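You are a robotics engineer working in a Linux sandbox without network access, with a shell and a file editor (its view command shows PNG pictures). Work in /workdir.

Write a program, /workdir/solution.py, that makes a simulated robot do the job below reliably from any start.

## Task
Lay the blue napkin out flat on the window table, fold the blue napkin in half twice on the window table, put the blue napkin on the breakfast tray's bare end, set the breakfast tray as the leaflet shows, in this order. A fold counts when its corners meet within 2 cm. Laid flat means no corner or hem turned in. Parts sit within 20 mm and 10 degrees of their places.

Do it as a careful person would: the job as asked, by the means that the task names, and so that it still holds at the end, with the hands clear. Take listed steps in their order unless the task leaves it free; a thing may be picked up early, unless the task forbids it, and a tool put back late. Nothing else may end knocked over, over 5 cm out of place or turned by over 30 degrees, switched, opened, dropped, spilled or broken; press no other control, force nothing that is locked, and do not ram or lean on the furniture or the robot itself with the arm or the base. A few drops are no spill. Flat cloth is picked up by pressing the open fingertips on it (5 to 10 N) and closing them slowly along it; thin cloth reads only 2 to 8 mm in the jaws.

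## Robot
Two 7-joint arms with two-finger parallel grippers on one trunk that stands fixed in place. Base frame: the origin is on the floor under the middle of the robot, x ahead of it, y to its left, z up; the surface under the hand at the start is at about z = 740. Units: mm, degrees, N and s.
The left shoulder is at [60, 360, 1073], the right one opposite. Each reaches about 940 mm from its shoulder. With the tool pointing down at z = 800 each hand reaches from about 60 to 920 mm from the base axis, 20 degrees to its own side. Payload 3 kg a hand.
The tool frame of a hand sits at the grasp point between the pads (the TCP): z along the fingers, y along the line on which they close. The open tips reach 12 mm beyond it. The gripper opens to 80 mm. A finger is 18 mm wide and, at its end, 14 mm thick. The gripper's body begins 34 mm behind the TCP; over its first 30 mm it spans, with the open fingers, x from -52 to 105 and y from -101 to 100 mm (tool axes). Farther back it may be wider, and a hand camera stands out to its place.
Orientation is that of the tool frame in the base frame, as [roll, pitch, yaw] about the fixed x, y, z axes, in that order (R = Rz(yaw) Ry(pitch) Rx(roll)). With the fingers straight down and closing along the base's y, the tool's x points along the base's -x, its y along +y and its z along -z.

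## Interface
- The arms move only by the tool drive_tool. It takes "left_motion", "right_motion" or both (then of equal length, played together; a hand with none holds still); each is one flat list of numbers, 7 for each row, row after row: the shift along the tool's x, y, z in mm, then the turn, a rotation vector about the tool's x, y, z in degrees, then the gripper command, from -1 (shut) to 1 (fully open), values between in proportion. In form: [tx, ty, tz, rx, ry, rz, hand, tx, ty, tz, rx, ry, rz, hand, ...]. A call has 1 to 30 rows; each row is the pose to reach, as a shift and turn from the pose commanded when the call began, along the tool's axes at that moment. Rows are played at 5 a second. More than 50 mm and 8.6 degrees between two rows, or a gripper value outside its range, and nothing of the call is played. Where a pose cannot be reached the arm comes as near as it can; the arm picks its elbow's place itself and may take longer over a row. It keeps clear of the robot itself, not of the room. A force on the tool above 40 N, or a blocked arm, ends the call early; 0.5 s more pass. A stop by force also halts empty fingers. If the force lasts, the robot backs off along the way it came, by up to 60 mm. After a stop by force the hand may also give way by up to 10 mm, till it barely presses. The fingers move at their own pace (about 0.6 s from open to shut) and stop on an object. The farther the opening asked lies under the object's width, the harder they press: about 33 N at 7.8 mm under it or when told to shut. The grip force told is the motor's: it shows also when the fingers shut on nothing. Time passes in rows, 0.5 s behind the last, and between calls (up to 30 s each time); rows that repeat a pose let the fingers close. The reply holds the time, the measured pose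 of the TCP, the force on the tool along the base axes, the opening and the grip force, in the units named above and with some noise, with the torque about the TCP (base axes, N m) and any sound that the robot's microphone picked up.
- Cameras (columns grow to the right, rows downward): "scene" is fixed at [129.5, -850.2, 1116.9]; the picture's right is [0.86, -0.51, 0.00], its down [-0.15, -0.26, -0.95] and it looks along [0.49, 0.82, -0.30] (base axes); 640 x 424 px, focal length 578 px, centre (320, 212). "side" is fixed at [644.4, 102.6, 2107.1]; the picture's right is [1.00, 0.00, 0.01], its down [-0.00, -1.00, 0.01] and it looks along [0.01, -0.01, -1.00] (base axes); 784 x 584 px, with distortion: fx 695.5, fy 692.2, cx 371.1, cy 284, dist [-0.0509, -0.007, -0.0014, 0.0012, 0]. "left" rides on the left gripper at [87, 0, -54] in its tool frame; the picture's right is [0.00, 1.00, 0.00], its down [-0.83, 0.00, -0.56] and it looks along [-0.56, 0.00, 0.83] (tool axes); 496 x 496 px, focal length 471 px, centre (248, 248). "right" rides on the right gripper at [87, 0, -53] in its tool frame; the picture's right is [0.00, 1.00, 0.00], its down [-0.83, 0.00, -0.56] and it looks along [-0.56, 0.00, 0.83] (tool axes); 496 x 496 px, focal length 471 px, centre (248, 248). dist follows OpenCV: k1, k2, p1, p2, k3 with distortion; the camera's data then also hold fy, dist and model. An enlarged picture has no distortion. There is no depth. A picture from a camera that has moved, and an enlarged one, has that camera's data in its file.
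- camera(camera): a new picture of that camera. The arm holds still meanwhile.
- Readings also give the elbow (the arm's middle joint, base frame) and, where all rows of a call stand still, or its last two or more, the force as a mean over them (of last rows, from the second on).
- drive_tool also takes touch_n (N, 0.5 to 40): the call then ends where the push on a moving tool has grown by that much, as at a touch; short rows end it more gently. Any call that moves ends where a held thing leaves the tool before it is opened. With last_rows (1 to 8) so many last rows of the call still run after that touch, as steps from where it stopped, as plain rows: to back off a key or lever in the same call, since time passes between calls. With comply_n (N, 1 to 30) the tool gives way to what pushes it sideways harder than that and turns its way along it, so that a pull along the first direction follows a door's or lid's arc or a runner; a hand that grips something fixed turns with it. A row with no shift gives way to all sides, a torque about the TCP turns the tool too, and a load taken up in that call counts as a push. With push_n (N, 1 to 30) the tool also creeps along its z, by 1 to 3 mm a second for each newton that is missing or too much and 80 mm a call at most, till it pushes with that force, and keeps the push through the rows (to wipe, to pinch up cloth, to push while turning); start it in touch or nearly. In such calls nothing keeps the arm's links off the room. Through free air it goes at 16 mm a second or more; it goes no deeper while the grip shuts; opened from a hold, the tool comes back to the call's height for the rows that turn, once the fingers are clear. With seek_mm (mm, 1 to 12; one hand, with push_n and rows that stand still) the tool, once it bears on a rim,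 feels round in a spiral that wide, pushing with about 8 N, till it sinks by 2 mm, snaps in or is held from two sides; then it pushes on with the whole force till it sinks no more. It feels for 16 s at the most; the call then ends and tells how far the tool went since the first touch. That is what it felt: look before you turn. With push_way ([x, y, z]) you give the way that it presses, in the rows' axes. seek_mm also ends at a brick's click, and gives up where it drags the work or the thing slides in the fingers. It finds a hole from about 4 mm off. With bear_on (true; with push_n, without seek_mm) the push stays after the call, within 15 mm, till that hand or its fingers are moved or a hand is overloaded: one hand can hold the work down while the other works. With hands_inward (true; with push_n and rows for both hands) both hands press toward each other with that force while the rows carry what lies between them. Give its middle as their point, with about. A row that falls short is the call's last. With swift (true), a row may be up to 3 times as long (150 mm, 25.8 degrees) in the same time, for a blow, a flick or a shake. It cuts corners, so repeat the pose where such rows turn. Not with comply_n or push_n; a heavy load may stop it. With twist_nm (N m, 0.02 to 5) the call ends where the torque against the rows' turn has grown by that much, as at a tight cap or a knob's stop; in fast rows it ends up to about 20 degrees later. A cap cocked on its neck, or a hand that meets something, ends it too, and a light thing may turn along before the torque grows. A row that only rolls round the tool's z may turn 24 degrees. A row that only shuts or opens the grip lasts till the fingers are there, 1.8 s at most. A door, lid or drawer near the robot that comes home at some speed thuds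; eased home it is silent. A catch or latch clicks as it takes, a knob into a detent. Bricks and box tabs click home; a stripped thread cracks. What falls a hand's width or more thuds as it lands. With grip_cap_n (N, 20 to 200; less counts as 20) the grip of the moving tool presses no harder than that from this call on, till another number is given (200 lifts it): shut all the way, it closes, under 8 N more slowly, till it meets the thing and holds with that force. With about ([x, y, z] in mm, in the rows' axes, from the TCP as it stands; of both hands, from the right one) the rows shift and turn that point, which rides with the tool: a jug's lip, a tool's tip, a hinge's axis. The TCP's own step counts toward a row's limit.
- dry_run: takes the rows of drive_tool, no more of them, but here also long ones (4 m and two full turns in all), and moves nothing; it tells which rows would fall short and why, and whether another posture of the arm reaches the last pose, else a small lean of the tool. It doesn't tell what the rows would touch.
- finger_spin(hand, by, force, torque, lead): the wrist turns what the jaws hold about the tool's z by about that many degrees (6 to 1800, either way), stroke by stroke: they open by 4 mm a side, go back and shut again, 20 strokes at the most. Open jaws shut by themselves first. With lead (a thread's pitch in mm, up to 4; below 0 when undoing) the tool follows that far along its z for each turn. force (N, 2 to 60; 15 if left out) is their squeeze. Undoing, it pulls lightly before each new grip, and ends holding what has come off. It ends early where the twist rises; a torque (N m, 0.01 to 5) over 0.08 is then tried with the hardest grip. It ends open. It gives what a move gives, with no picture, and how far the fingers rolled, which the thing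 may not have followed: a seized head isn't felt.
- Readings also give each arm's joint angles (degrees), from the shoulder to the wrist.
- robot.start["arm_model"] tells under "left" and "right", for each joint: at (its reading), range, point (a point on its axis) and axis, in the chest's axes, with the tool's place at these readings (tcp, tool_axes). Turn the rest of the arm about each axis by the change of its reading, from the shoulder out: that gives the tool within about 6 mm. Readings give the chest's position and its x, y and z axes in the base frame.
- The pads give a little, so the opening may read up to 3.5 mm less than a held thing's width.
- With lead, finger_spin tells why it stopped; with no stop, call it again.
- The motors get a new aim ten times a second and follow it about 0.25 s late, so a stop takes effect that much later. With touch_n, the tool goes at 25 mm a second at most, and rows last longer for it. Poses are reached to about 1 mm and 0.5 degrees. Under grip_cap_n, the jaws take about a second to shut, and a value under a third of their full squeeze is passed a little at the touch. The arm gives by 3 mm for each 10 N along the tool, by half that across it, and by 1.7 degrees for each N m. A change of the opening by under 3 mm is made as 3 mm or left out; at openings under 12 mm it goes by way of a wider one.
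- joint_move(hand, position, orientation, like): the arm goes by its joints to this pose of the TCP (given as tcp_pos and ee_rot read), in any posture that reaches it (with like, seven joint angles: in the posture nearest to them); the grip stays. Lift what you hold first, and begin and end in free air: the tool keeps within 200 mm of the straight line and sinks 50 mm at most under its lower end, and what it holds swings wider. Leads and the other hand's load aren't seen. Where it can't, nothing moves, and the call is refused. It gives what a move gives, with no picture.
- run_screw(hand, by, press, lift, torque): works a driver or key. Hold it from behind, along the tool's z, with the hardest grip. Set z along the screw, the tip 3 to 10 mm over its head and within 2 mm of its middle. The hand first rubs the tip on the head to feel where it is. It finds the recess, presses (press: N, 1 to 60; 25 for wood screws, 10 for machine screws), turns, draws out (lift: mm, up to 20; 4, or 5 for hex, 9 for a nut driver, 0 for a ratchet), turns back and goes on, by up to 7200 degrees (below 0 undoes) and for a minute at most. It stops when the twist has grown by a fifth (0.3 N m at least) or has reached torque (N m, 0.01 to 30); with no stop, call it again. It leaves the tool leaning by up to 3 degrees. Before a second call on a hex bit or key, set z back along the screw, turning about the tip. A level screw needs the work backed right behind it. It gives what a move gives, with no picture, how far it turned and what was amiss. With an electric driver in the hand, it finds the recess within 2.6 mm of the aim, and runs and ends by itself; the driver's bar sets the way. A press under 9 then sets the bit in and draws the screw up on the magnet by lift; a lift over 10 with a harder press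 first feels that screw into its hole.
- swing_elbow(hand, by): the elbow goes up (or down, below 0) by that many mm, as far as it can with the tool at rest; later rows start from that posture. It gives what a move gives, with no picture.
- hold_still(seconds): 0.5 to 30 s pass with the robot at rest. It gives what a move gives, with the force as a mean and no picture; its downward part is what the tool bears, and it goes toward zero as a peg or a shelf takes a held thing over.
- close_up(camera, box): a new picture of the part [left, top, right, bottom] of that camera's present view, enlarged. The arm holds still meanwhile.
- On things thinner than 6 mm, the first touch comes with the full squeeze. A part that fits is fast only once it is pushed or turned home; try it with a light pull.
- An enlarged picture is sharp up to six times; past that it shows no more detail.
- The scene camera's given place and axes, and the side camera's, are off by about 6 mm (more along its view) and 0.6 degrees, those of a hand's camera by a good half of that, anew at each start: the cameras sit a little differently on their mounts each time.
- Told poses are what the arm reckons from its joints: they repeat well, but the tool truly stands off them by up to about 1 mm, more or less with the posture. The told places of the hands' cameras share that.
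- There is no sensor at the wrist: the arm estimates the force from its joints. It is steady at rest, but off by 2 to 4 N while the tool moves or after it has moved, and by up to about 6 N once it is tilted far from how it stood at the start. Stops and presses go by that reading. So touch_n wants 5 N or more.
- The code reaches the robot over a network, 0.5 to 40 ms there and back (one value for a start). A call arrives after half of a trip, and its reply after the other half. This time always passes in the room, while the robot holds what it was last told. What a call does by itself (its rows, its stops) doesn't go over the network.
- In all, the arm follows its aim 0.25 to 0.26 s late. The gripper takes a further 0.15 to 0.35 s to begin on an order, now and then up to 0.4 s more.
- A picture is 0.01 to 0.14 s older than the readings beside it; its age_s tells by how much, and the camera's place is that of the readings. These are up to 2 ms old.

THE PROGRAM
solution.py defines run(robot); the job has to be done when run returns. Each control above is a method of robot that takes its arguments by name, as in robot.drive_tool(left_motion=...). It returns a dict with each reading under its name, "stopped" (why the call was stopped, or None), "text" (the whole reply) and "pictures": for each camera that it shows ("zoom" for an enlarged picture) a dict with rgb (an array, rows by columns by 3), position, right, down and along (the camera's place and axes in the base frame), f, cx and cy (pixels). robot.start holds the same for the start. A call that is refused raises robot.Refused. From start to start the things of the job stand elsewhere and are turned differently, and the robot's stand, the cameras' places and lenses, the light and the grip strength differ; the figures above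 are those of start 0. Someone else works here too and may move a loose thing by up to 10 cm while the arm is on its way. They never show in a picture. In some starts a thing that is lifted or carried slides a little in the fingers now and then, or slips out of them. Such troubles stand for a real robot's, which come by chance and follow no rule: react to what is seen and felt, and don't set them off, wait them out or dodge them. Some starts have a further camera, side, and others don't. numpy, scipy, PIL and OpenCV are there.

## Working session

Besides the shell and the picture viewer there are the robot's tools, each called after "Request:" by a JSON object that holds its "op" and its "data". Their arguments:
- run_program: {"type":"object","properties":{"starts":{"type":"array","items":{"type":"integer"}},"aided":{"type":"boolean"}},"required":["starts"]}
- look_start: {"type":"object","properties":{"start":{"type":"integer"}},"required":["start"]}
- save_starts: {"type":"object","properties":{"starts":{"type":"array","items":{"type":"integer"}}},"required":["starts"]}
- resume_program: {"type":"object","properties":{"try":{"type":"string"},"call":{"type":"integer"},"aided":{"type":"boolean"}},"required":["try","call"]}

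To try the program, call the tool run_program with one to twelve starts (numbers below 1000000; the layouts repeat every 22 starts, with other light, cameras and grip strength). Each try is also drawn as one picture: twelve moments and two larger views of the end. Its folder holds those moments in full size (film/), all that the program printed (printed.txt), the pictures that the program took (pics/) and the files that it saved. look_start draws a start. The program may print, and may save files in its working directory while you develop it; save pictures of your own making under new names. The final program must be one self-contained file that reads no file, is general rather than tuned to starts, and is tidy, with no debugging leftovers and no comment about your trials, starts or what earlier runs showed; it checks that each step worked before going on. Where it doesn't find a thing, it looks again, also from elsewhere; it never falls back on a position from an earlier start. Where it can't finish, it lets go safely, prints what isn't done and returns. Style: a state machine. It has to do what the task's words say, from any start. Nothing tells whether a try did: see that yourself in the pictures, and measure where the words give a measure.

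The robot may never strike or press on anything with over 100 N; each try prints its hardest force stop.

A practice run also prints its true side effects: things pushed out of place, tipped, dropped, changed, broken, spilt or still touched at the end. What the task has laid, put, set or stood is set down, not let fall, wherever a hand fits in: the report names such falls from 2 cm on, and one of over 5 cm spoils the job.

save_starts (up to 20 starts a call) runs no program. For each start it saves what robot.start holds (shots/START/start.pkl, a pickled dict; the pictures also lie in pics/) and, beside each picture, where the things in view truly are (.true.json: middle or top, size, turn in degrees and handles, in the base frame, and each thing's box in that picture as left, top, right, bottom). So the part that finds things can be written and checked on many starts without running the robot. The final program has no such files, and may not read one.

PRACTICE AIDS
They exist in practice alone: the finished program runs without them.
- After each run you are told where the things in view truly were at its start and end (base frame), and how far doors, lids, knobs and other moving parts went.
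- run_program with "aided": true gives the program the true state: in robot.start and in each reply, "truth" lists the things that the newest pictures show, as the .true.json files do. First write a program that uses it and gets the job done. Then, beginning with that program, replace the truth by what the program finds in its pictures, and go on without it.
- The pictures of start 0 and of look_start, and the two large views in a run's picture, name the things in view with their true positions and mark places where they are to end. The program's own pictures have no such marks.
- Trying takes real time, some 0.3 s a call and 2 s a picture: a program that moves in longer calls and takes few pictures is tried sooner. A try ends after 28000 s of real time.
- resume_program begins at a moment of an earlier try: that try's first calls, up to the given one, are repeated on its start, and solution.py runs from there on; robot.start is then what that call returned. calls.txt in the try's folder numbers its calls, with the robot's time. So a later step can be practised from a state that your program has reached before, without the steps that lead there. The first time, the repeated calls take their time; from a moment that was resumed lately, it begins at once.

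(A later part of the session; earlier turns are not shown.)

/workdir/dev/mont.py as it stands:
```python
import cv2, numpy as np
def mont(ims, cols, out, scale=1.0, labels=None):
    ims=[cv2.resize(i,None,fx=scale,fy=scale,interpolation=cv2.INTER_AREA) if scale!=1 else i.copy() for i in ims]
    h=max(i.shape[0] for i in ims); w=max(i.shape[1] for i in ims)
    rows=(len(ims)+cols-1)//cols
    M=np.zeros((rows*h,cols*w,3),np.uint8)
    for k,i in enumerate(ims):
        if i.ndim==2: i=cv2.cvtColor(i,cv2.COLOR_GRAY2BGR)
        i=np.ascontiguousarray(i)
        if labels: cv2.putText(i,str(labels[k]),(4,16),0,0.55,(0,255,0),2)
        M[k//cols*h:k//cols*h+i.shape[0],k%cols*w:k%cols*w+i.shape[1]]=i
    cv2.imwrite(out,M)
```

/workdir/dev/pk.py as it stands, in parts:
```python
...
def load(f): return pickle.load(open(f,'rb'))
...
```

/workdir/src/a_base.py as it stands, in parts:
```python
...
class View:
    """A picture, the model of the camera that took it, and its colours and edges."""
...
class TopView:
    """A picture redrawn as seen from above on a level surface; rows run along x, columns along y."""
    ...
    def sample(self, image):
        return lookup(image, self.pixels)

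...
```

```bash
cd /workdir && cat src/h_job.py dev/harness.py dev/mk.py dev/sum.py dev/at.py dev/pk.py dev/expc.py
```

```text
# ---------------------------------------------------------------- the job

class Job:
    """A state machine: each state is a method that acts, checks the result and gives the next state.
    After a setback it goes on with `self.recovery`."""

    MOST_VISITS = 60

    def __init__(self, robot):
        self.arms = Arms(robot)
        self.place = Workplace(self.arms)
        self.draper = Draper(self.place)
        self.refusal = robot.Refused
        self.visits = Counter()
        self.recovery = self.survey
        self.outline = self.tip = None
        self.folds = self.stalls = self.slides = self.tries = self.best_area = 0

    def run(self, state):
        while state:
            name = state.__name__
            self.visits[name] += 1
            if self.visits[name] > self.MOST_VISITS:
                return self.give_up()
            if dev_stop(self, name): return #D
            try:
                state = state()
            except (Setback, self.refusal) as trouble:
                log('SETBACK', trouble, hands()) #D
                print(f"{name}: {trouble}")
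                state = self.recovery

    def survey(self):
        arms, place = self.arms, self.place
        arms.move({hand: [place.lookout(hand)] for hand in HANDS})
        for hand in HANDS:
            arms.calibrate(hand)
        place.see_edge(place.see_tray())
        place.withdraw(*HANDS)
        for hand in HANDS:
            arms.calibrate(hand)
        place.see_edge(place.see_tray())
        place.see_crockery("right", *place.board_area(), [BOWL, CUP, EGG, POT, LID])
        log('survey edge', place.edge, 'mid', round(place.middle), 'lane', round(place.lane)) #D
        self.recovery = self.release_napkin
        return self.inspect_napkin

    # ------------------------------------------------------------ napkin

    def inspect_napkin(self):
        self.outline = self.draper.overview()
        sheet = Sheet(self.outline)
        log('LOOK', self.folds, sheet_text(sheet), cloth()) #D
        if self.folds == 2 and sheet.is_square():
            return self.move_napkin
        if self.folds == 1 and sheet.is_strip():
            return self.fold_again
        self.folds = 0
        overhangs = self.outline.points[:, 0].min() < self.place.edge + 3
        if sheet.is_flat() and not overhangs:
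            return self.fold_once
        if overhangs and self.slides < 2:
            return self.slide_napkin
        return self.take_hem

    def slide_napkin(self):
        self.slides += 1
        far = [hem for hem in self.outline.hems() if hem.inward[0] < -0.8 and hem.length > 225]
        if not far:
            return self.take_hem
        self.draper.slide(far[0])
        return self.inspect_napkin

    def take_hem(self):
        """Lifting the napkin by its longest hem frees what is turned in on the opposite side."""
        area, self.slides = len(self.outline.points), 0
        self.stalls = 0 if area > 1.02 * self.best_area else self.stalls + 1
        self.best_area = max(area, self.best_area)
        hems = [hem for hem in self.outline.hems() if hem.length > 200 and min(hem.left[0], hem.right[0]) > self.place.edge]
        hems.sort(key=lambda hem: -hem.length - 8 * hem.inward[0])
        log('hems', [(round(h.length), round(azimuth(h.inward))) for h in hems], 'stalls', self.stalls) #D
        if self.stalls == 2:
            hems = hems[1:] + hems[:1]
        if self.stalls < 4 and area > 0.55 * CLOTH ** 2:
            for hem in hems:
                if self.draper.take_hem(self.outline, hem):
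                    return self.lay_toward if across(hem.inward) @ (hem.left - hem.right) > 0 else self.lay_away
        self.stalls = self.best_area = 0
        return self.take_corner

    def take_corner(self):
        """Takes the corner that has last trailed, or else the likeliest tips in turn."""
        spots = self.outline.tips() + [Spot(self.outline.points.mean(0) + vec(0, 30), vec(0, -1))]
        if self.tip is None:
            first = (self.visits["take_corner"] - 1) % min(3, len(spots))
            spots = spots[first:] + spots[:first]
        else:
            spots.sort(key=lambda spot: norm(spot.point - self.tip) > 45)
        self.tries = 0
        if not self.draper.pinch_rim("left", spots):
            raise Setback("the pinch has missed the napkin")
        return self.draw_out

    def draw_out(self):
        """A napkin that hangs from a corner is long, and the opposite corner trails unfolded."""
        least = 385 if self.tip is None else 350
        self.draper.draw_out((0, 50, -50)[self.tries])
        self.outline = self.draper.watch()
        self.tip, length = self.draper.trailing_tip(self.outline)
        log('drawn span', round(length), 'wedge', round(self.outline.wedge(self.tip, 45)[0]), 'tip', I(self.tip), hands(), cloth()) #D
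        if length < least:
            return self.release_napkin
        if self.outline.wedge(self.tip, 45)[0] < 58 and self.tries < 2:
            self.tries += 1
            return self.draw_out
        self.tries = 0
        return self.take_side

    def take_side(self):
        spot = self.draper.pinch_rim("right", self.draper.side_spots(self.outline, self.tip), turn=45)
        if spot is None:
            self.outline = self.draper.watch()
            return self.again(self.take_side)
        log('side', round(norm(spot.point - self.tip)), I(spot.point)) #D
        self.tries = 0
        self.draper.open_up()
        return self.take_neighbour

    def take_neighbour(self):
        self.tip = None
        if self.draper.pinch_rim("right", self.draper.neighbour_spots(self.draper.watch()), turn=50):
            return self.lay_toward
        return self.again(self.take_neighbour)

    def again(self, state):
        self.tries += 1
        return state if self.tries < 3 else self.release_napkin

    def lay_toward(self):
        self.draper.lay_toward()
        return self.inspect_napkin

    def lay_away(self):
        self.draper.lay_away()
        return self.inspect_napkin

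    def release_napkin(self):
        self.draper.put_down()
        return self.inspect_napkin

    def fold_once(self):
        self.draper.fold_once(Sheet(self.outline))
        self.folds = 1
        return self.inspect_napkin

    def fold_again(self):
        self.draper.fold_again(Sheet(self.outline))
        self.folds = 2
        return self.inspect_napkin

    def move_napkin(self):
        goal = self.place.tray.point((-72, 0))
        self.draper.shift(Sheet(self.outline), goal)
        self.outline = self.draper.tray_view()
        log('TRAY', I(goal), sheet_text(Sheet(self.outline)), cloth()) #D
        return None


def run(robot):
    job = Job(robot)
    job.run(job.survey)
import os,pickle,time
_f=open('log.txt','a'); _A=[None]; _n=[0]; _T={}
START=int(os.getcwd().split('start')[-1]) if 'start' in os.getcwd() else 0
I=lambda v:' '.join(str(int(round(x))) for x in np.ravel(v))
TN={'bowl':'coffee bowl','egg cup':'egg cup','egg':'boiled egg','butter pot':'butter pot','lid':'butter pot lid'}
def show(t):
    if t is None: return 'none'
    s=f"{t.shape.name}[{I(t.place)} t{norm(t.tilt):.0f} s{t.score:.2f}"; tr=_T.get(TN.get(t.shape.name))
    if tr: s+=f" err {' '.join(f'{x:.1f}' for x in t.at_height(t.shape.height/2)-tr['centre'])} T{tr['tilt']}"
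    return s+']'
def log(*a):
    b=_A[0]; print(f"#{_n[0]} {b.now['clock']:.0f}s",*a,file=_f,flush=True)
def hands():
    b=_A[0]; return ' '.join(f"{h[0].upper()}[{I(b.pose(h).p)}|{b.pose(h).yaw:.0f}] w{b.width(h)} fz{b.force(h)[2]:.0f}" for h in HANDS)
def cloth():
    n=_T.get('blue napkin'); return ('| '+', '.join(I(c) for c in n['own_corners'])+f" open {n['lies_open']}") if n else ''
def true_corners(): return np.array(_T['blue napkin']['own_corners'],float)
def save(name,rgb): cv2.imwrite(f'{name}{_n[0]:03d}.png',np.ascontiguousarray(rgb[...,::-1]))
_fixed={}
def zoom(P,half,c='scene'):
    b=_A[0]
    if c not in _fixed: _fixed[c]=(b.robot.start.get('pictures') or {}).get(c) or b.call('camera',camera=c)['pictures'][c]
    k=View(_fixed[c]); u=k.pixels(P); r=half*k.scale(np.array(P,float)); W,H=k.size
    try: b.call('close_up',camera=c,box=[int(v) for v in[max(0,u[0]-r),max(0,u[1]-r),min(W,u[0]+r),min(H,u[1]+r)]])
    except b.robot.Refused: pass
_call=Arms.call; _init=Arms.__init__
def init(s,robot):
    _init(s,robot); _A[0]=s
    for t in robot.start.get('truth') or []: _T[t['name']]=t
def call(s,control,**a):
    r=_call(s,control,**a); _n[0]+=1
    for t in r.get('truth') or []: _T[t['name']]=t
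    if r.get('stopped') and 'as much as was asked' not in r['stopped']: log('  STOP',r['stopped'],hands())
    if control=='drive_tool':
        extra=[l for l in r['text'].split('\n') if not l.startswith(('clock','left_','right_','chest','left joints','right joints','stopped','stops so far'))]
        if extra: log('  NOTE',extra)
    for k,p in (r.get('pictures') or {}).items():
        pickle.dump(dict(pic=p,truth=list(_T.values()),cam=a.get('camera'),mount=dict(s.mount_error),now={k:v for k,v in s.now.items() if k not in('pictures','truth','arm_model','text')}),open(f'p{_n[0]:03d}_{k}.pkl','wb'))
    return r
Arms.call=call; Arms.__init__=init
def keep(o,v):
    im=o.sample(v.rgb); im[~o.seen]//=3; im[o.mask&~ndimage.binary_erosion(o.mask)]=(255,0,0); save('o',im)
def gaps():
    if 'blue napkin' not in _T: return ''
    c=true_corners(); return I(sorted(norm(c[i]-c[j]) for i in range(4) for j in range(i)))
def sheet_text(s): return f"size {I(s.size)} span {I(s.span)} sides {I(s.sides)} diag {I(s.diagonals)} dent {s.dent:.0f} c {I(s.centre)} a{azimuth(s.along):.0f} flat {s.is_flat()} gaps {gaps()}"
LIMIT=230
def dev_stop(job,name):
    return name in('take_hem','take_corner') and job.arms.now['clock']>LIMIT
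import sys
parts=sys.argv[1].split(',')
s=''.join(f"exec(compile(open('/workdir/src/{p}.py').read(),'{p}','exec'))\n" for p in parts)
s+="".join(f"exec(compile(open('/workdir/dev/{p}.py').read(),'{p}','exec'))\n" for p in ['harness']+sys.argv[2:])
open('/workdir/solution.py','w').write(s)
import sys,glob,re
run=sys.argv[1]; only=[int(a) for a in sys.argv[2:]]
for d in sorted(glob.glob(f'/workdir/runs/{run}_start*'),key=lambda d:int(d.split('start')[1])):
    S=int(d.split('start')[1]); out=[]
    if only and S not in only: continue
    for l in open(d+'/log.txt'):
        m=re.match(r'#(\d+) (\d+)s (.*)',l.strip())
        if not m: continue
        n,t,r=m.groups(); op=re.search(r'open ([\d.]+)',r); op=op.group(1).lstrip('0') if op else ''
        if r.startswith('LOOK'): out.append(f"|#{n} {t}s "+(f"L{op}" if r[5]=='0' else 'F'+r[5]+'g'+','.join((re.search(r'gaps ([\d ]*)',r).group(1).split() or ['?'])[:2 if r[5]=='1' else 6]))+'('+'x'.join(r.split()[3:5])+')'+('FLAT' if 'flat True' in r else ''))
        elif r.startswith('drawn'): out.append('draw'+r.split()[2]+'w'+r.split()[4])
        elif r.startswith('side'): out.append('side'+r.split()[1])
        elif r.startswith('opened'): out.append('open'+op)
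        elif r.startswith('hems'): out.append(r[4:].split('stalls')[0].replace(' ','').replace('),(',' ').strip('[()]'))
        elif r.startswith('taut'): out.append('taut'+r.split()[1])
        elif r.startswith('laid'): out.append(r.split()[1]+op)
        elif r.startswith('slid '): out.append('slid'+op)
        elif r.startswith('pinched') and re.search(r' w0\.[0-5] ',r): out.append('miss')
        elif r.startswith('SETBACK'): out.append('SB:'+re.sub(r' L\[.*','',r[8:]).replace("the napkin",'').replace('place on','').replace("'s rim can be pinched",'pl')[:34])
        elif r.startswith('STOP'): out.append('STOP:'+r[20:70])
        elif r.startswith(('FOLD','TRAY')): out.append(r.split()[0]+'g'+re.search(r'gaps ([\d ]+)',r).group(1).strip().replace(' ',','))
        elif r.startswith('NOTE'): out.append('note')
        elif r.startswith('no far'): out.append('nofar')
    print(S,re.sub(' +',' ',' '.join(out)))
# usage: at.py RUN cols scale regex offset kind : for each log line matching regex '#n ...' show picture number n+offset (first at/after)
import sys,glob,re,cv2,os,pickle
sys.path.insert(0,'/workdir/dev')
from mont import mont
run,cols,sc,rx,kind=sys.argv[1],int(sys.argv[2]),float(sys.argv[3]),sys.argv[4],sys.argv[5]
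only=[int(a) for a in sys.argv[6:]]
ims=[];lab=[]
for d in sorted(glob.glob(f'/workdir/runs/{run}_start*'),key=lambda d:int(d.split('start')[1])):
    S=int(d.split('start')[1])
    if only and S not in only: continue
    for l in open(d+'/log.txt'):
        m=re.match(r'#(\d+) ',l)
        if m and re.search(rx,l):
            n=int(m.group(1))
            fs=sorted(glob.glob(d+('/o*.png' if kind=='o' else f'/p*_{kind}.pkl')))
            fs=[f for f in fs if int(re.search(r'(\d{3})',os.path.basename(f)).group(1))>=n]
            if fs:
                f=fs[0]; im=cv2.imread(f) if kind=='o' else pickle.load(open(f,'rb'))['pic']['rgb'][...,::-1]
                H=int(470*sc); ims.append(cv2.resize(im,(int(im.shape[1]*H/im.shape[0]),H),interpolation=cv2.INTER_AREA)); lab.append(f'{S}:{os.path.basename(f)[:4]}')
mont(ims,cols,'/workdir/view/a.png',1,lab); print(len(ims))
import sys,glob,pickle,cv2,os
sys.path.insert(0,'/workdir/dev')
from mont import mont
def load(f): return pickle.load(open(f,'rb'))
if __name__=='__main__':
    cols=int(sys.argv[1]); sc=float(sys.argv[2]); fs=[]
    for a in sys.argv[3:]:
        r,p=a.split('/'); fs+=sorted(glob.glob(f'/workdir/runs/{r}/{p}'+('' if '.' in p else '*.pkl')))
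    ims=[load(f)['pic']['rgb'][...,::-1] if f.endswith('pkl') else cv2.imread(f) for f in fs]
    H=int(496*sc); ims=[cv2.resize(i,(int(i.shape[1]*H/i.shape[0]),H),interpolation=cv2.INTER_AREA) for i in ims]
    ims=[i[:,max(0,(i.shape[1]-int(H*1.15))//2):][:,:int(H*1.15)] for i in ims] if len(set(i.shape[1] for i in ims))>1 else ims
    mont(ims,cols,'/workdir/view/a.png',1,[f.split('/')[-2].split('start')[1]+':'+os.path.basename(f)[:-4] for f in fs]); print(len(fs))
def run(robot):
    a=Arms(robot); w=Workplace(a); H={h:Handler(h,w) for h in HANDS}
    a.move({h:[w.lookout(h)] for h in HANDS})
    for h in HANDS: a.calibrate(h)
    w.see_edge(w.see_tray()); w.withdraw(*HANDS)
    m=[a.calibrate(h) for h in HANDS]; w.see_edge(w.see_tray()); w.see_mats()
    log('survey',np.round(m,2),[I(e) for e in a.mount_error.values()],'edge',w.edge,'mid',round(w.middle),[I(v) for v in w.mats.values()])
    zoom((1077,w.middle+38,860),210)
    order=[BOWL,CUP,EGG,POT,LID]; relay=vec(590,w.middle+60 if w.middle<0 else w.middle-20 if w.middle<120 else w.middle-40)
    for i,sh in enumerate(order):
      for attempt in range(2):
        try:
            w.see_crockery('right',*w.board_area(),order[i:])
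            if sh not in w.things: raise Setback('not found')
            goal=sh.standing(relay+vec(25,0)*(sh is BOWL),TABLE); hold=H['right'].pick(sh,goal)
            H['right'].put(hold,goal); w.withdraw('right')
            sup=w.things[SEATS[sh][0]] if sh in SEATS else None
            goal=Handler.seat(sh,sup) if sup else sh.standing(w.tray.point(w.mats[sh]),Tray.FLOOR)
            H['left'].put(H['left'].pick(sh,goal),goal,sup); w.withdraw('left'); w.see_tray()
            v=a.look('left',w.mat_area()); log('RESULT',*[show(s.fit(v,w.things[s].state)) for s in [sh]])
            break
        except Setback as e:
            log('SETBACK',e,hands()); zoom(a.pose('right').p,200); w.withdraw(*HANDS)
```

```bash
cd /workdir && cat src/d_parts.py; ls runs; ls runs/019* | head -30
```

```text
# ---------------------------------------------------------------- seeing the crockery

class Shape:
    """A round thing. `profile` is its outside as (radius, height) from foot to top, `arcs` its
    sharp edges as (radius, height, degrees in sight, weight), `sides` the heights between which its
    outline shows and `paints` its colours as (radius, height, colour)."""

    def __init__(self, name, profile, arcs, sides, paints):
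        self.name, self.paints = name, paints
        self.profile = np.array(profile, float)
        self.radius, self.height = self.profile.max(0)
        self.level = max(h for r, h in profile if r == self.radius)
        self.arcs = np.array([(r, h, np.radians(a)) for r, h, span, count in arcs
                              for a in np.linspace(-span / 2, span / 2, count, endpoint=False)]).reshape(-1, 3)
        self.sides = []
        for (r0, h0), (r1, h1) in zip(profile, profile[1:]):
            if sides[0] <= h0 and h1 <= sides[1]:
                count = int(np.hypot(r1 - r0, h1 - h0) / 4.5) + 1
                self.sides += [(r0 + (r1 - r0) * t, h0 + (h1 - h0) * t, *unit(vec(h1 - h0, r0 - r1)), sign)
                               for t in (np.arange(count) + 0.5) / count for sign in (-1, 1)]
        self.sides = np.array(self.sides).reshape(-1, 5)

    def standing(self, xy, floor):
        return Thing(self, (xy[0], xy[1], floor + self.level, 0, 0))

    def match(self, view, states, blur):
        """Scores states (the middle of the widest level and the tilt vector, one a row) against a picture."""
        tilt = np.radians(np.hypot(states[:, 3], states[:, 4]))[:, None]
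        up = np.c_[units(states[:, 3:]) * np.sin(tilt), np.cos(tilt)][:, None]
        foot = states[:, None, :3] - up * self.level
        camera = view.origin - foot
        above = (camera * up).sum(-1)
        front = units(camera - up * above[..., None])
        away, side = (camera * front).sum(-1), np.cross(up, front)

        def outward(angle):
            return front * np.cos(angle)[..., None] + side * np.sin(angle)[..., None]

        def point(r, h, angle):
            return foot + outward(angle) * np.reshape(r, (-1, 1)) + up * np.reshape(h, (-1, 1))

        r, h, angle = self.arcs.T
        on_arcs = point(r, h, angle)
        arc_normals = np.cross(on_arcs - view.origin, outward(angle + np.pi / 2))
        r, h, out, rise, sign = self.sides.T
        cosine = (out * r + rise * (h - above)) / (out * away)
        angle = sign * np.arccos(np.clip(cosine, -1, 1))
        side_normals = (outward(angle) * out[:, None] + up * rise[:, None]) * (np.abs(cosine) < 1)[..., None]
        edges = view.edge_match(np.hstack([on_arcs, point(r, h, angle)]), np.hstack([arc_normals, side_normals]), blur)
        around = np.linspace(0, 2 * np.pi, 10, endpoint=False)
        colours = np.mean([view.colour_match(point(r, h, around), colour) for r, h, colour in self.paints], 0)
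        return edges * (0.1 + 0.9 * ramp(colours, 0.1, 0.7))

    def fit(self, view, start, play=4.0, sink=7.0, tilting=14.0):
        """The thing near the state `start`: about `play` mm aside, `sink` mm higher or lower.
        It keeps the tilt of that state unless another fits clearly better."""
        start = np.array(start, float)
        scale, ray = view.scale(start[:3]), unit(start[:3] - view.origin)
        aside = unit(np.cross(ray, view.axes[1]))
        steps = np.zeros((5, 5))
        steps[:3, :3] = aside * play, np.cross(ray, aside) * play, ray * sink * 0.7
        steps[3:, 3:] = np.eye(2) * tilting

        def settle(state, steps, count):
            for blur, share in ((round(1.0 * scale, 1), 1.0), (round(0.5 * scale, 1), 0.6), (0.6, 0.2)):
                def score(states):
                    astray = (np.maximum(0, np.abs(states[:, 2] - start[2]) - sink)
                              + np.maximum(0, np.hypot(*(states[:, 3:] - start[3:]).T) - 2.5 * tilting))
                    return self.match(view, states, blur) - 0.03 * astray

                narrowed = steps * np.where(np.arange(len(steps)) < 2, share ** 2, share)[:, None]
                state, best = climb(score, state, narrowed, count=count)
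            return Thing(self, state, best)

        found = plain = settle(start, steps[:3], 80)
        if tilting and len(self.arcs) and plain.score < 0.62:
            for state in (plain.state, start):
                tilted = settle(state, steps, 200)
                if tilted.score > max(found.score, plain.score + 0.05):
                    found = tilted
        return found

    def search(self, view, low, high, floor, **limits):
        """The likeliest fits among what stands on about the level `floor` in the given area."""
        grid = np.mgrid[low[0]:high[0]:4.0, low[1]:high[1]:4.0].reshape(2, -1).T
        states = np.c_[grid, np.tile((floor + self.level, 0, 0), (len(grid), 1))]
        colour = self.paints[-1][2]
        tinted = lookup(cv2.blur(view.colours[colour], (9, 9)), view.pixels(states[None, :, :3]))[0] > 0.3
        states, found = states[tinted], []
        if len(states):
            states = states[np.argsort(-self.match(view, states, round(2 * view.scale(states.mean(0)[:3]))))]
        while len(states) and len(found) < 3:
            found.append(self.fit(view, states[0], **limits))
            states = states[np.hypot(*(states[:, :2] - states[0, :2]).T) > 30]
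        return [thing for thing in found if thing.score > 0.25]


class Thing:
    """A shape at a place."""

    def __init__(self, shape, state, score=1.0):
        self.shape, self.state, self.score = shape, np.array(state, float), score
        self.place, self.tilt = self.state[:3], self.state[3:]
        self.axes = Pose.swing(-self.tilt)
        self.up = self.axes[:, 2]

    def at_height(self, h):
        return self.place + self.up * (h - self.shape.level)

    def points(self):
        local = np.vstack([ring((0, 0), r, h - self.shape.level) for r, h in self.shape.profile])
        return self.place + local @ self.axes.T

    def gap(self, points):
        """The distance from the nearest of the points to the cylinder around the thing."""
        local = (points - self.at_height(self.shape.height / 2)) @ self.axes
        wide, high = np.hypot(local[:, 0], local[:, 1]) - self.shape.radius, np.abs(local[:, 2]) - self.shape.height / 2
        return float((np.hypot(np.maximum(wide, 0), np.maximum(high, 0)) + np.minimum(np.maximum(wide, high), 0)).min())


EGG_PROFILE = [(21 * np.cos(a), 23 + (31 if a > 0 else 23) * np.sin(a)) for a in np.radians(np.arange(-90, 91, 6))]
BOWL = Shape("bowl", [(28, 0), (28, 8), (42, 19), (47.5, 31), (52.5, 61)],
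             [(52.5, 61, 360, 48), (49.2, 61, 360, 48)], (31, 61), [(51.3, 61, "blue"), (35, 61, "white")])
CUP = Shape("egg cup", [(21, 0), (21, 3), (11, 8), (11, 14), (21, 26), (24, 42)],
            [(24, 42, 360, 30), (21, 42, 360, 36), (21, 1.5, 150, 14)], (26, 42), [(22.5, 42, "white"), (13, 42, "white")])
EGG = Shape("egg", EGG_PROFILE, [], (5, 52), [(16, 23, "brown"), (8, 30, "brown")])
POT = Shape("butter pot", [(25, 0), (25, 40)],
            [(24.8, 39.5, 360, 28), (20.3, 40, 360, 42), (25, 0, 150, 10)], (0, 40), [(12, 40, "yellow"), (22.7, 40, "yellow")])
LID = Shape("lid", [(19, 0), (19, 6), (26, 6), (26, 9), (6.5, 15), (8.5, 18), (8.5, 27), (5, 30)],
            [(26.2, 9, 360, 42), (8.5, 27, 360, 20), (5, 30, 360, 12)], (18, 27), [(21, 10, "yellow"), (13, 13, "yellow")])
BIG_MAT, SMALL_MAT = (Shape("mat", [(r, 0), (r, 1)], [(r, 0.5, 360, 48)], (0, 0),
                            [(r + 6, 0, "red"), (r - 6, 0, "cork")]) for r in (40, 27.5))


def tell_apart(choices):
    """One fit or none from each list, so that no two share a place and the sum of scores is highest."""
    def worth(things):
        crowded = any(norm(a.place[:2] - b.place[:2]) < 0.6 * (a.shape.radius + b.shape.radius)
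                      for a, b in itertools.combinations(things, 2))
        return -1 if crowded else sum(thing.score for thing in things)

    picks = ([thing for thing in pick if thing] for pick in itertools.product(*(fits + [None] for fits in choices)))
    return {thing.shape: thing for thing in max(picks, key=worth)}


class Tray:
    """The tray's rim as a rectangle; `along` runs from its bare end to the mats."""

    FLOOR, RIM = TABLE + 7, TABLE + 20

    def __init__(self, view):
        top = TopView(view, (450, -100), (1050, 850), self.RIM, cell=2.0)
        red = (cv2.blur(top.sample(view.colours["red"]), (3, 3)) > 0.5) & top.seen
        dim = top.sample(view.channels[..., 0])
        lit = cv2.morphologyEx((dim > np.percentile(dim[top.seen], 90) - 0.45).astype(np.uint8), cv2.MORPH_CLOSE, disc(2))
        mask = largest_patch(cv2.morphologyEx((red & (lit == 0)).astype(np.uint8), cv2.MORPH_OPEN, disc(1)))
        if mask.sum() < 4000:
            raise Setback("the tray is not in sight")
        corners = cv2.boxPoints(cv2.minAreaRect(top.xy[mask].astype(np.float32))).astype(float)
        short, long = sorted((corners[1] - corners[0], corners[2] - corners[1]), key=norm)
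        self.centre, self.length, self.width = corners.mean(0), norm(long), norm(short)
        self.along = unit(long) * np.sign(long[0])
        self.low, self.high = corners.min(0), corners.max(0)

    def point(self, local):
        return self.centre + self.along * local[0] + across(self.along) * local[1]

    def local(self, xy):
        return vec((xy - self.centre) @ self.along, (xy - self.centre) @ across(self.along))

    def covers(self, xy):
        return bool((np.abs(self.local(xy[:2])) < (self.length / 2, self.width / 2)).all())

    def rim_gap(self, points):
        """The distance from the nearest of the points to the rim."""
        local = (points[:, :2] - self.centre) @ np.array([self.along, across(self.along)]).T
        outside = (np.abs(local) - (self.length / 2, self.width / 2)).max(1)
        return float(np.hypot(np.maximum(0, np.abs(outside + 6) - 6), np.maximum(0, points[:, 2] - self.RIM)).min())
003_start0
004_start0
005_start1
005_start4
006_start1
006_start2
006_start4
006_start6
007_start4
008_start0
008_start1
008_start10
008_start11
008_start2
008_start3
008_start4
008_start5
008_start6
008_start7
008_start8
008_start9
009_start0
009_start1
009_start10
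009_start11
009_start2
009_start3
009_start4
009_start5
009_start6
009_start7
009_start8
009_start9
010_start11
011_start2
012_start8
013_start8
014_start12
014_start13
014_start14
014_start15
014_start16
014_start17
014_start18
014_start19
014_start20
014_start21
014_start24
014_start29
015_start0
016_start46
016_start47
016_start51
016_start52
016_start53
016_start56
016_start58
016_start60
016_start61
016_start63
016_start64
016_start65
017_start0
017_start4
017_start8
018_start0
018_start1
018_start10
018_start11
018_start2
018_start3
018_start4
018_start5
018_start6
018_start7
018_start8
018_start9
019_start0
019_start1
019_start10
019_start11
019_start2
019_start3
019_start4
019_start5
019_start6
019_start7
019_start8
019_start9
runs/019_start0:
calls.txt
film
film.png
log.txt
o012.png
o021.png
o028.png
o037.png
o044.png
o053.png
o057.png
o066.png
o075.png
o082.png
o091.png
o098.png
o107.png
o114.png
o123.png
o130.png
p002_left.pkl
p003_right.pkl
p004_left.pkl
p006_left.pkl
p007_right.pkl
p008_left.pkl
p009_right.pkl
p010_zoom.pkl
p012_left.pkl
```

View /workdir/start0/pics/000_side.png

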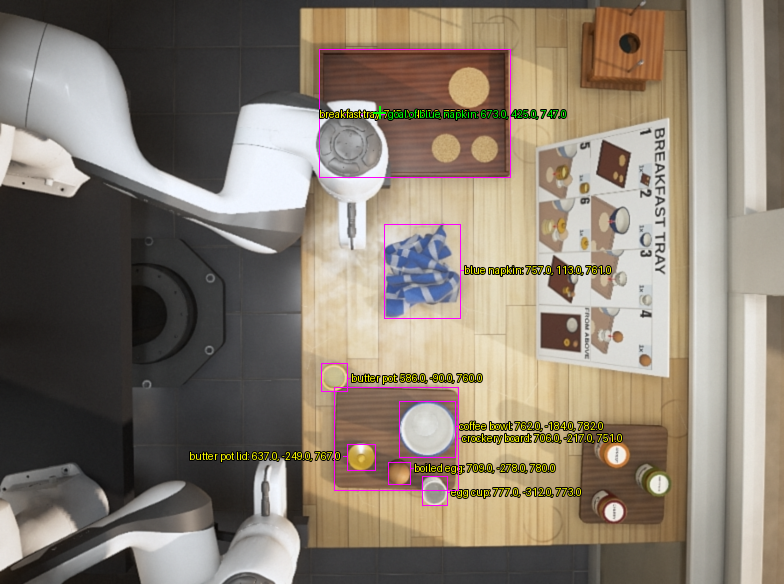

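```bash
cd /workdir && python dev/sum.py 019; grep -h -A30 "middles" runs/019_start4/log.txt | head -40
```

```text
0 |#12 11s L.17(146x131) draw278w99 |#28 41s L.27(201x138) draw329w94 |#44 70s L.29(125x181) draw353w56 draw428w162 SB:a hand has not come down on |#66 112s L.43(291x145) draw244w102 |#82 142s L.22(226x101) draw349w80 |#98 171s L.32(242x140) 210,87 draw325w72 |#114 200s L.34(221x162) draw329w85 |#130 231s L.31(257x128)
1 |#12 10s L.21(137x152) draw365w63 |#28 43s L.36(236x149) draw343w65 |#44 73s L.31(247x128) 215,70 draw359w96 side158 open.37 SB:no pl |#72 127s L.38(157x240) 224,30 draw335w92 |#88 160s L.31(240x142) miss SB:the pinch has missed |#95 171s L.3(235x143) draw363w84 side109 open.3 taut248 toward.84 |#133 248s L.76(264x322) slid.97 |#140 262s L.98(329x326)FLAT |#151 288s F1g7,21(328x157) |#162 321s F2g24,28,32,36,61,68(179x161)
2 |#12 11s L.2(138x138) draw314w98 |#28 42s L.3(232x155) draw389w93 side165 open.58 miss taut249 toward.92 |#73 132s L.84(272x326) slid.99 |#80 145s L.99(330x327)FLAT |#93 174s F1g18,38(346x54) 261,85 223,-96 draw257w103 |#109 207s L.22(175x127) draw305w87 |#125 236s L.36(238x152)
3 |#12 12s L.21(160x142) draw391w99 side232 open.61 taut288 toward.8 |#50 90s L.69(223x328) slid.98 |#57 103s L.98(331x327) 325,1 329,-90 320,91 313,-179 SB: has slipped out |#70 134s L.35(244x144) draw257w100 |#87 167s L.29(193x170) draw252w102 |#103 197s L.27(216x126) draw380w96 side109 open.28 SB:no pl |#131 249s L.28(112x256)
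4 |#12 11s L.2(149x158) draw293w100 |#28 41s L.23(192x135) draw384w95 side132 open.53 taut254 toward.91 |#65 116s L.82(271x326) slid.99 |#72 129s L.99(331x327)FLAT |#83 156s F1g10,11(332x155) |#94 185s F2g2,4,5,11,11,13(168x152) TRAYg4,12,13,13,14,22
5 |#12 10s L.2(157x135) draw301w97 |#28 40s L.29(190x154) draw391w90 side191 open.59 taut250 toward.9 |#65 115s L.83(271x326) slid.98 |#72 128s L.99(329x326)FLAT |#83 154s F1g10,45(330x153) |#94 188s F2g9,17,18,21,26,37(169x158) TRAYg7,14,20,21,23,33
6 |#12 12s L.2(141x141) draw373w94 |#28 42s L.32(257x124) draw376w96 side162 open.54 taut250 toward.92 |#66 117s L.84(272x326) slid.97 |#73 130s L.97(330x324) 324,91 320,-179 274,1 272,-91 SB:a hand has not come down on |#79 148s L.97(332x325) 326,91 322,-179 274,1 274,-91 SB: has not come along: stopped in ro |#93 171s L.87(286x110) 233,98 SB:a hand has not come down on |#98 176s L.87(298x115) 232,98 draw347w89 |#114 208s L.33(215x170) miss SB:the pinch has missed |#121 218s L.33(206x172) draw336w78 |#137 248s L.3(239x124)
7 |#12 11s L.21(135x146) draw400w100 side109 open.31 SB:no pl |#40 66s L.3(120x258) draw253w93 |#57 102s L.21(145x157) draw321w91 |#73 135s L.31(221x130) draw389w100 side193 open.59 miss taut257 toward.88 |#118 225s L.79(267x323) slid.97 |#125 239s L.97(327x326)
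8 |#12 10s L.2(118x156) draw361w94 |#28 40s L.34(298x127) draw379w96 side177 open.58 miss taut246 toward.89 |#73 127s L.81(272x323) slid.98 |#80 140s L.98(328x327) 328,0 330,-92 302,90 276,-180 taut258 toward.9 |#94 170s L.79(265x327) slid.97 |#101 184s L.97(329x328) 318,-1 326,-91 302,90 275,-179 taut268 toward.88 |#117 216s L.82(269x329) slid.96 |#124 230s L.96(330x329)
9 |#12 11s L.2(117x166) draw305w99 |#28 41s L.34(195x185) draw383w95 side157 open.59 taut261 toward.91 |#65 117s L.83(271x327) slid.99 |#72 130s L.99(331x329)FLAT |#83 158s F1g9,11(326x156) |#94 196s F2g10,11,14,20,24,30(165x156) TRAYg14,16,20,23,23,30
10 |#12 13s L.2(133x145) draw323w97 |#28 42s L.29(212x135) draw336w93 |#44 71s L.35(252x139) draw387w98 side182 open.54 miss taut247 toward.91 |#89 159s L.82(268x322) slid.95 |#96 172s L.95(326x322) 312,90 280,0 280,-93 206,-175 SB:a hand has not come down on |#101 184s L.95(324x313) 277,0 SB:a hand has not come down on |#105 188s L.95(324x313) 277,0 SB:a hand has not come down on |#109 192s L.95(324x313) 277,0 SB:a hand has not come down on |#113 195s L.95(324x313) 277,0 draw392w98 side106 open.38 taut242 toward.81 |#150 273s L.75(263x304) slid.96 |#157 291s L.96(327x322)
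11 |#12 11s L.21(128x157) draw381w91 |#28 42s L.35(256x139) draw375w96 side134 open.26 SB:no pl |#56 100s L.28(125x256) draw325w97 |#72 132s L.31(231x169) draw381w102 side173 open.58 taut250 toward.93 |#109 207s L.86(276x326) slid.99 |#116 220s L.99(329x326)FLAT |#127 254s F1g11,15(324x158) |#138 280s F2g14,15,16,17,17,24(176x156) TRAYg11,18,18,20,22,25
#72 129s middles 700 316 701 11 ['-89 0 0', '91 0 0'] | 534 -1 743, 530 325 741, 866 328 741, 859 1 749 open 0.99
#77 140s pinched 56 L[700 316 773|-89] w2.1 fz-1 R[700 10 773|91] w2.1 fz-0 | 569 -8 742, 555 322 741, 836 330 741, 835 -1 749 open 0.83
#79 148s fold1 laid L[855 265 760|-179] w2.1 fz4 R[552 264 759|1] w2.1 fz1 | 534 127 741, 865 116 741, 872 124 741, 539 127 750 open 0.47
#83 156s LOOK 1 size 332 155 span 339 160 sides 145 324 155 320 diag 360 351 dent 6 c 705 199 a-0 flat False gaps 10 11 326 331 333 338 | 534 127 741, 865 116 741, 872 124 741, 539 127 750 open 0.5
#83 156s middles 703 263 699 134 ['-90 0 -12', '90 0 16'] | 534 127 741, 865 116 741, 872 124 741, 539 127 750 open 0.5
#88 173s pinched 79 L[703 262 776|-90] w2.4 fz0 R[700 135 775|90] w3.8 fz0 | 581 119 741, 824 110 741, 827 116 741, 587 118 750 open 0.39
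#90 179s fold2 laid L[762 246 768|-89] w2.4 fz1 R[762 122 768|91] w3.8 fz-0 | 644 98 742, 642 99 741, 647 99 741, 649 96 753 open 0.21
#94 185s LOOK 2 size 168 152 span 177 168 sides 163 166 148 158 diag 216 233 dent 5 c 724 178 a2 flat False gaps 2 4 5 11 11 13 | 641 98 742, 640 99 741, 645 99 741, 646 96 752 open 0.25
#99 195s pinched 64 L[784 180 774|-88] w4.1 fz-1 R[470 -167 1118|0] w79.8 fz1 | 667 101 742, 664 101 741, 669 100 741, 671 100 753 open 0.21
#101 202s shift laid L[717 478 773|-90] w4.1 fz1 R[470 -167 1118|0] w79.8 fz0 | 595 412 749, 595 408 748, 608 410 748, 590 414 761 open 0.21
#105 208s TRAY 676 477 size 163 155 span 169 158 sides 146 151 146 162 diag 212 215 dent 6 c 678 482 a-2 flat False gaps 4 12 13 13 14 22 | 594 412 749, 594 408 748, 607 410 748, 589 414 760 open 0.23
```

```bash
cd /workdir && grep -h "LOOK [12]\|fold1 laid\|fold2 laid\|middles\|pinched 56\|pinched 79" runs/019_start{1,2,5,9,11}/log.txt | cut -c1-230; cat > dev/crop.py <<'E'
# crop.py cols size half RUN/pNNN ... : orthographic crops around the napkin with true corners
import sys,glob,pickle,cv2,os,numpy as np
sys.path.insert(0,'/workdir/dev')
from mont import mont
exec(open('/workdir/src/a_base.py').read())
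cols,size,half=int(sys.argv[1]),int(sys.argv[2]),float(sys.argv[3]); ims=[];lab=[]
for a in sys.argv[4:]:
    r,p=a.split('/')
    for f in sorted(glob.glob(f'/workdir/runs/{r}/p{p}*.pkl')):
        d=pickle.load(open(f,'rb')); n=[t for t in d['truth'] if t['name']=='blue napkin'][0]
        v=View(d['pic']); c=np.array(n['centre'][:2]); C=np.array(n['own_corners'],float)
        t=TopView(v,c-half,c+half,C[:,2].min()+1,2*half/size); im=np.ascontiguousarray(t.sample(v.rgb)[::-1,::-1,::-1])
        for i,q in enumerate(C):
            u=size-1-(q[:2]-(c-half))/(2*half/size); cv2.circle(im,(int(u[1]),int(u[0])),3,[(0,0,255),(0,255,0),(0,255,255),(255,0,255)][i],1)
        ims.append(im[:size,:size]); lab.append(r.split('start')[1]+':'+os.path.basename(f)[1:4])
mont(ims,cols,'/workdir/view/a.png',1,lab); print(len(ims))
E
python dev/crop.py 3 420 190 019_start1/151 019_start2/093 019_start4/083 019_start5/083 019_start9/083 019_start11/127
```

```text
#140 262s middles 704 194 697 -109 ['-92 0 0', '88 -1 -20'] | 862 -136 741, 529 -112 741, 543 208 741, 866 196 745 open 0.98
#145 272s pinched 56 L[704 193 775|-92] w2.3 fz0 R[696 -110 777|88] w2.3 fz0 | 830 -136 741, 563 -120 741, 573 204 741, 832 198 745 open 0.8
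#147 279s fold1 laid L[854 157 760|-181] w2.3 fz2 R[554 158 760|-1] w2.3 fz2 | 527 22 741, 547 30 741, 865 24 746, 862 29 748 open 0.44
#151 288s LOOK 1 size 328 157 span 338 164 sides 143 332 144 318 diag 360 350 dent 11 c 703 96 a1 flat False gaps 7 21 314 318 334 338 | 527 22 741, 547 29 741, 865 24 745, 861 29 747 open 0.47
#151 288s middles 700 163 695 30 ['-89 0 -8', '91 0 16'] | 527 22 741, 547 29 741, 865 24 745, 861 29 747 open 0.47
#156 308s pinched 79 L[700 163 775|-89] w2.7 fz1 R[696 30 776|90] w3.4 fz1 | 577 6 741, 574 19 741, 827 18 745, 817 18 747 open 0.39
#158 315s fold2 laid L[761 142 767|-88] w2.7 fz2 R[762 12 767|92] w3.4 fz3 | 639 -22 741, 599 24 741, 630 5 741, 659 -8 741 open 0.25
#162 321s LOOK 2 size 179 161 span 198 173 sides 166 155 155 165 diag 227 227 dent 16 c 702 74 a2 flat False gaps 24 28 32 36 61 68 | 639 -22 741, 599 24 741, 630 5 741, 659 -8 741 open 0.29
#80 145s middles 700 107 706 -198 ['-90 0 0', '-90 0 0'] | 536 -203 741, 534 122 741, 868 123 741, 868 -205 741 open 0.99
#85 160s pinched 56 L[701 107 774|-90] w2.1 fz-1 R[706 -198 774|-90] w2.1 fz0 | 562 -199 741, 573 129 741, 838 125 741, 838 -206 741 open 0.82
#89 168s fold1 laid L[556 58 930|-9] w2.1 fz-1 R[851 7 930|-12] w2.1 fz0 | 856 15 767, 540 39 791, 541 77 780, 868 16 783 open 0.11
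#93 174s LOOK 1 size 346 54 span 368 101 sides 83 343 69 346 diag 362 344 dent 6 c 736 31 a-7 flat False gaps 18 38 309 312 316 321 | 878 1 741, 566 16 741, 573 53 741, 887 17 741 open 0.22
#72 128s middles 700 266 702 -38 ['-90 0 0', '90 0 -12'] | 538 -49 756, 533 276 741, 867 273 741, 864 -54 744 open 0.99
#77 139s pinched 56 L[699 266 773|-90] w2.0 fz-2 R[702 -38 776|90] w1.7 fz-1 | 559 -40 756, 572 285 741, 832 285 741, 850 -47 744 open 0.84
#79 146s fold1 laid L[856 212 760|-181] w2.0 fz0 R[555 212 760|-1] w1.7 fz3 | 560 60 741, 881 125 741, 885 82 741, 551 58 744 open 0.44
#83 154s LOOK 1 size 330 153 span 346 158 sides 150 327 145 341 diag 375 355 dent 7 c 719 145 a3 flat False gaps 10 45 325 327 334 336 | 561 61 741, 881 126 741, 885 81 741, 552 59 744 open 0.48
#83 154s middles 713 207 717 83 ['-87 1 -12', '93 -1 16'] | 561 61 741, 881 126 741, 885 81 741, 552 59 744 open 0.48
#88 175s pinched 79 L[713 206 774|-87] w3.0 fz-1 R[717 83 776|93] w3.0 fz0 | 589 77 741, 856 108 744, 836 69 741, 581 77 744 open 0.4
#90 182s fold2 laid L[762 193 766|-89] w3.0 fz-0 R[762 71 767|91] w3.0 fz2 | 624 80 741, 621 99 741, 640 66 742, 624 72 745 open 0.22
#94 188s LOOK 2 size 169 158 span 180 177 sides 172 166 151 157 diag 226 232 dent 9 c 720 141 a-10 flat False gaps 9 17 18 21 26 37 | 624 81 741, 621 99 741, 639 67 742, 623 73 744 open 0.26
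#72 130s middles 701 313 701 5 ['-91 0 0', '89 0 -12'] | 535 -2 753, 532 322 741, 867 321 741, 862 -4 746 open 0.99
#77 142s pinched 56 L[701 313 776|-91] w2.0 fz-0 R[702 3 775|89] w2.6 fz-1 | 571 -13 752, 554 314 741, 835 324 741, 834 -9 746 open 0.83
#79 149s fold1 laid L[856 259 758|-181] w2.0 fz3 R[552 259 762|-1] w2.6 fz5 | 532 127 741, 865 111 745, 871 121 744, 536 126 749 open 0.46
#83 158s LOOK 1 size 326 156 span 334 161 sides 150 321 153 320 diag 359 351 dent 7 c 706 194 a-2 flat False gaps 9 11 328 332 333 337 | 531 132 741, 863 111 744, 868 119 743, 536 129 750 open 0.49
#83 158s middles 704 259 702 130 ['-92 0 -12', '88 1 16'] | 531 132 741, 863 111 744, 868 119 743, 536 129 750 open 0.49
#88 175s pinched 79 L[704 258 776|-92] w2.9 fz0 R[701 132 774|88] w3.2 fz-1 | 568 131 741, 824 108 742, 825 112 743, 573 131 749 open 0.38
#90 181s fold2 laid L[761 241 767|-91] w2.9 fz1 R[761 118 767|89] w3.2 fz1 | 628 111 741, 641 108 741, 649 101 741, 627 116 750 open 0.22
#94 196s LOOK 2 size 165 156 span 172 165 sides 152 163 150 157 diag 219 221 dent 7 c 716 183 a-2 flat False gaps 10 11 14 20 24 30 | 627 111 741, 641 108 741, 649 101 741, 625 117 749 open 0.26
#116 220s middles 700 264 701 -41 ['-90 0 0', '90 0 -24'] | 534 -48 741, 532 274 741, 866 276 741, 863 -49 747 open 0.99
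#121 233s pinched 56 L[700 264 774|-90] w2.2 fz-1 R[701 -43 777|90] w2.6 fz1 | 553 -49 741, 556 272 741, 837 276 741, 833 -55 747 open 0.84
#123 240s fold1 laid L[855 212 759|-180] w2.2 fz0 R[553 211 759|-0] w2.6 fz1 | 535 77 741, 862 61 741, 869 71 741, 537 91 749 open 0.48
#127 254s LOOK 1 size 324 158 span 328 161 sides 145 316 155 317 diag 354 347 dent 8 c 706 145 a-0 flat False gaps 11 15 321 322 326 328 | 540 67 741, 862 61 741, 868 70 741, 542 79 749 open 0.5
#127 254s middles 704 211 701 81 ['-90 0 -12', '90 0 16'] | 540 67 741, 862 61 741, 868 70 741, 542 79 749 open 0.5
#132 267s pinched 79 L[705 210 776|-91] w3.5 fz-1 R[702 81 775|89] w3.8 fz-2 | 581 62 741, 830 70 741, 829 72 742, 586 70 749 open 0.38
#134 274s fold2 laid L[762 195 767|-90] w3.5 fz1 R[762 70 767|91] w3.8 fz0 | 630 57 741, 629 71 741, 644 66 741, 644 53 750 open 0.22
#138 280s LOOK 2 size 176 156 span 186 178 sides 173 174 148 144 diag 221 229 dent 9 c 717 137 a2 flat False gaps 14 15 16 17 17 24 | 629 57 741, 629 71 741, 644 66 741, 643 53 749 open 0.26
6
```

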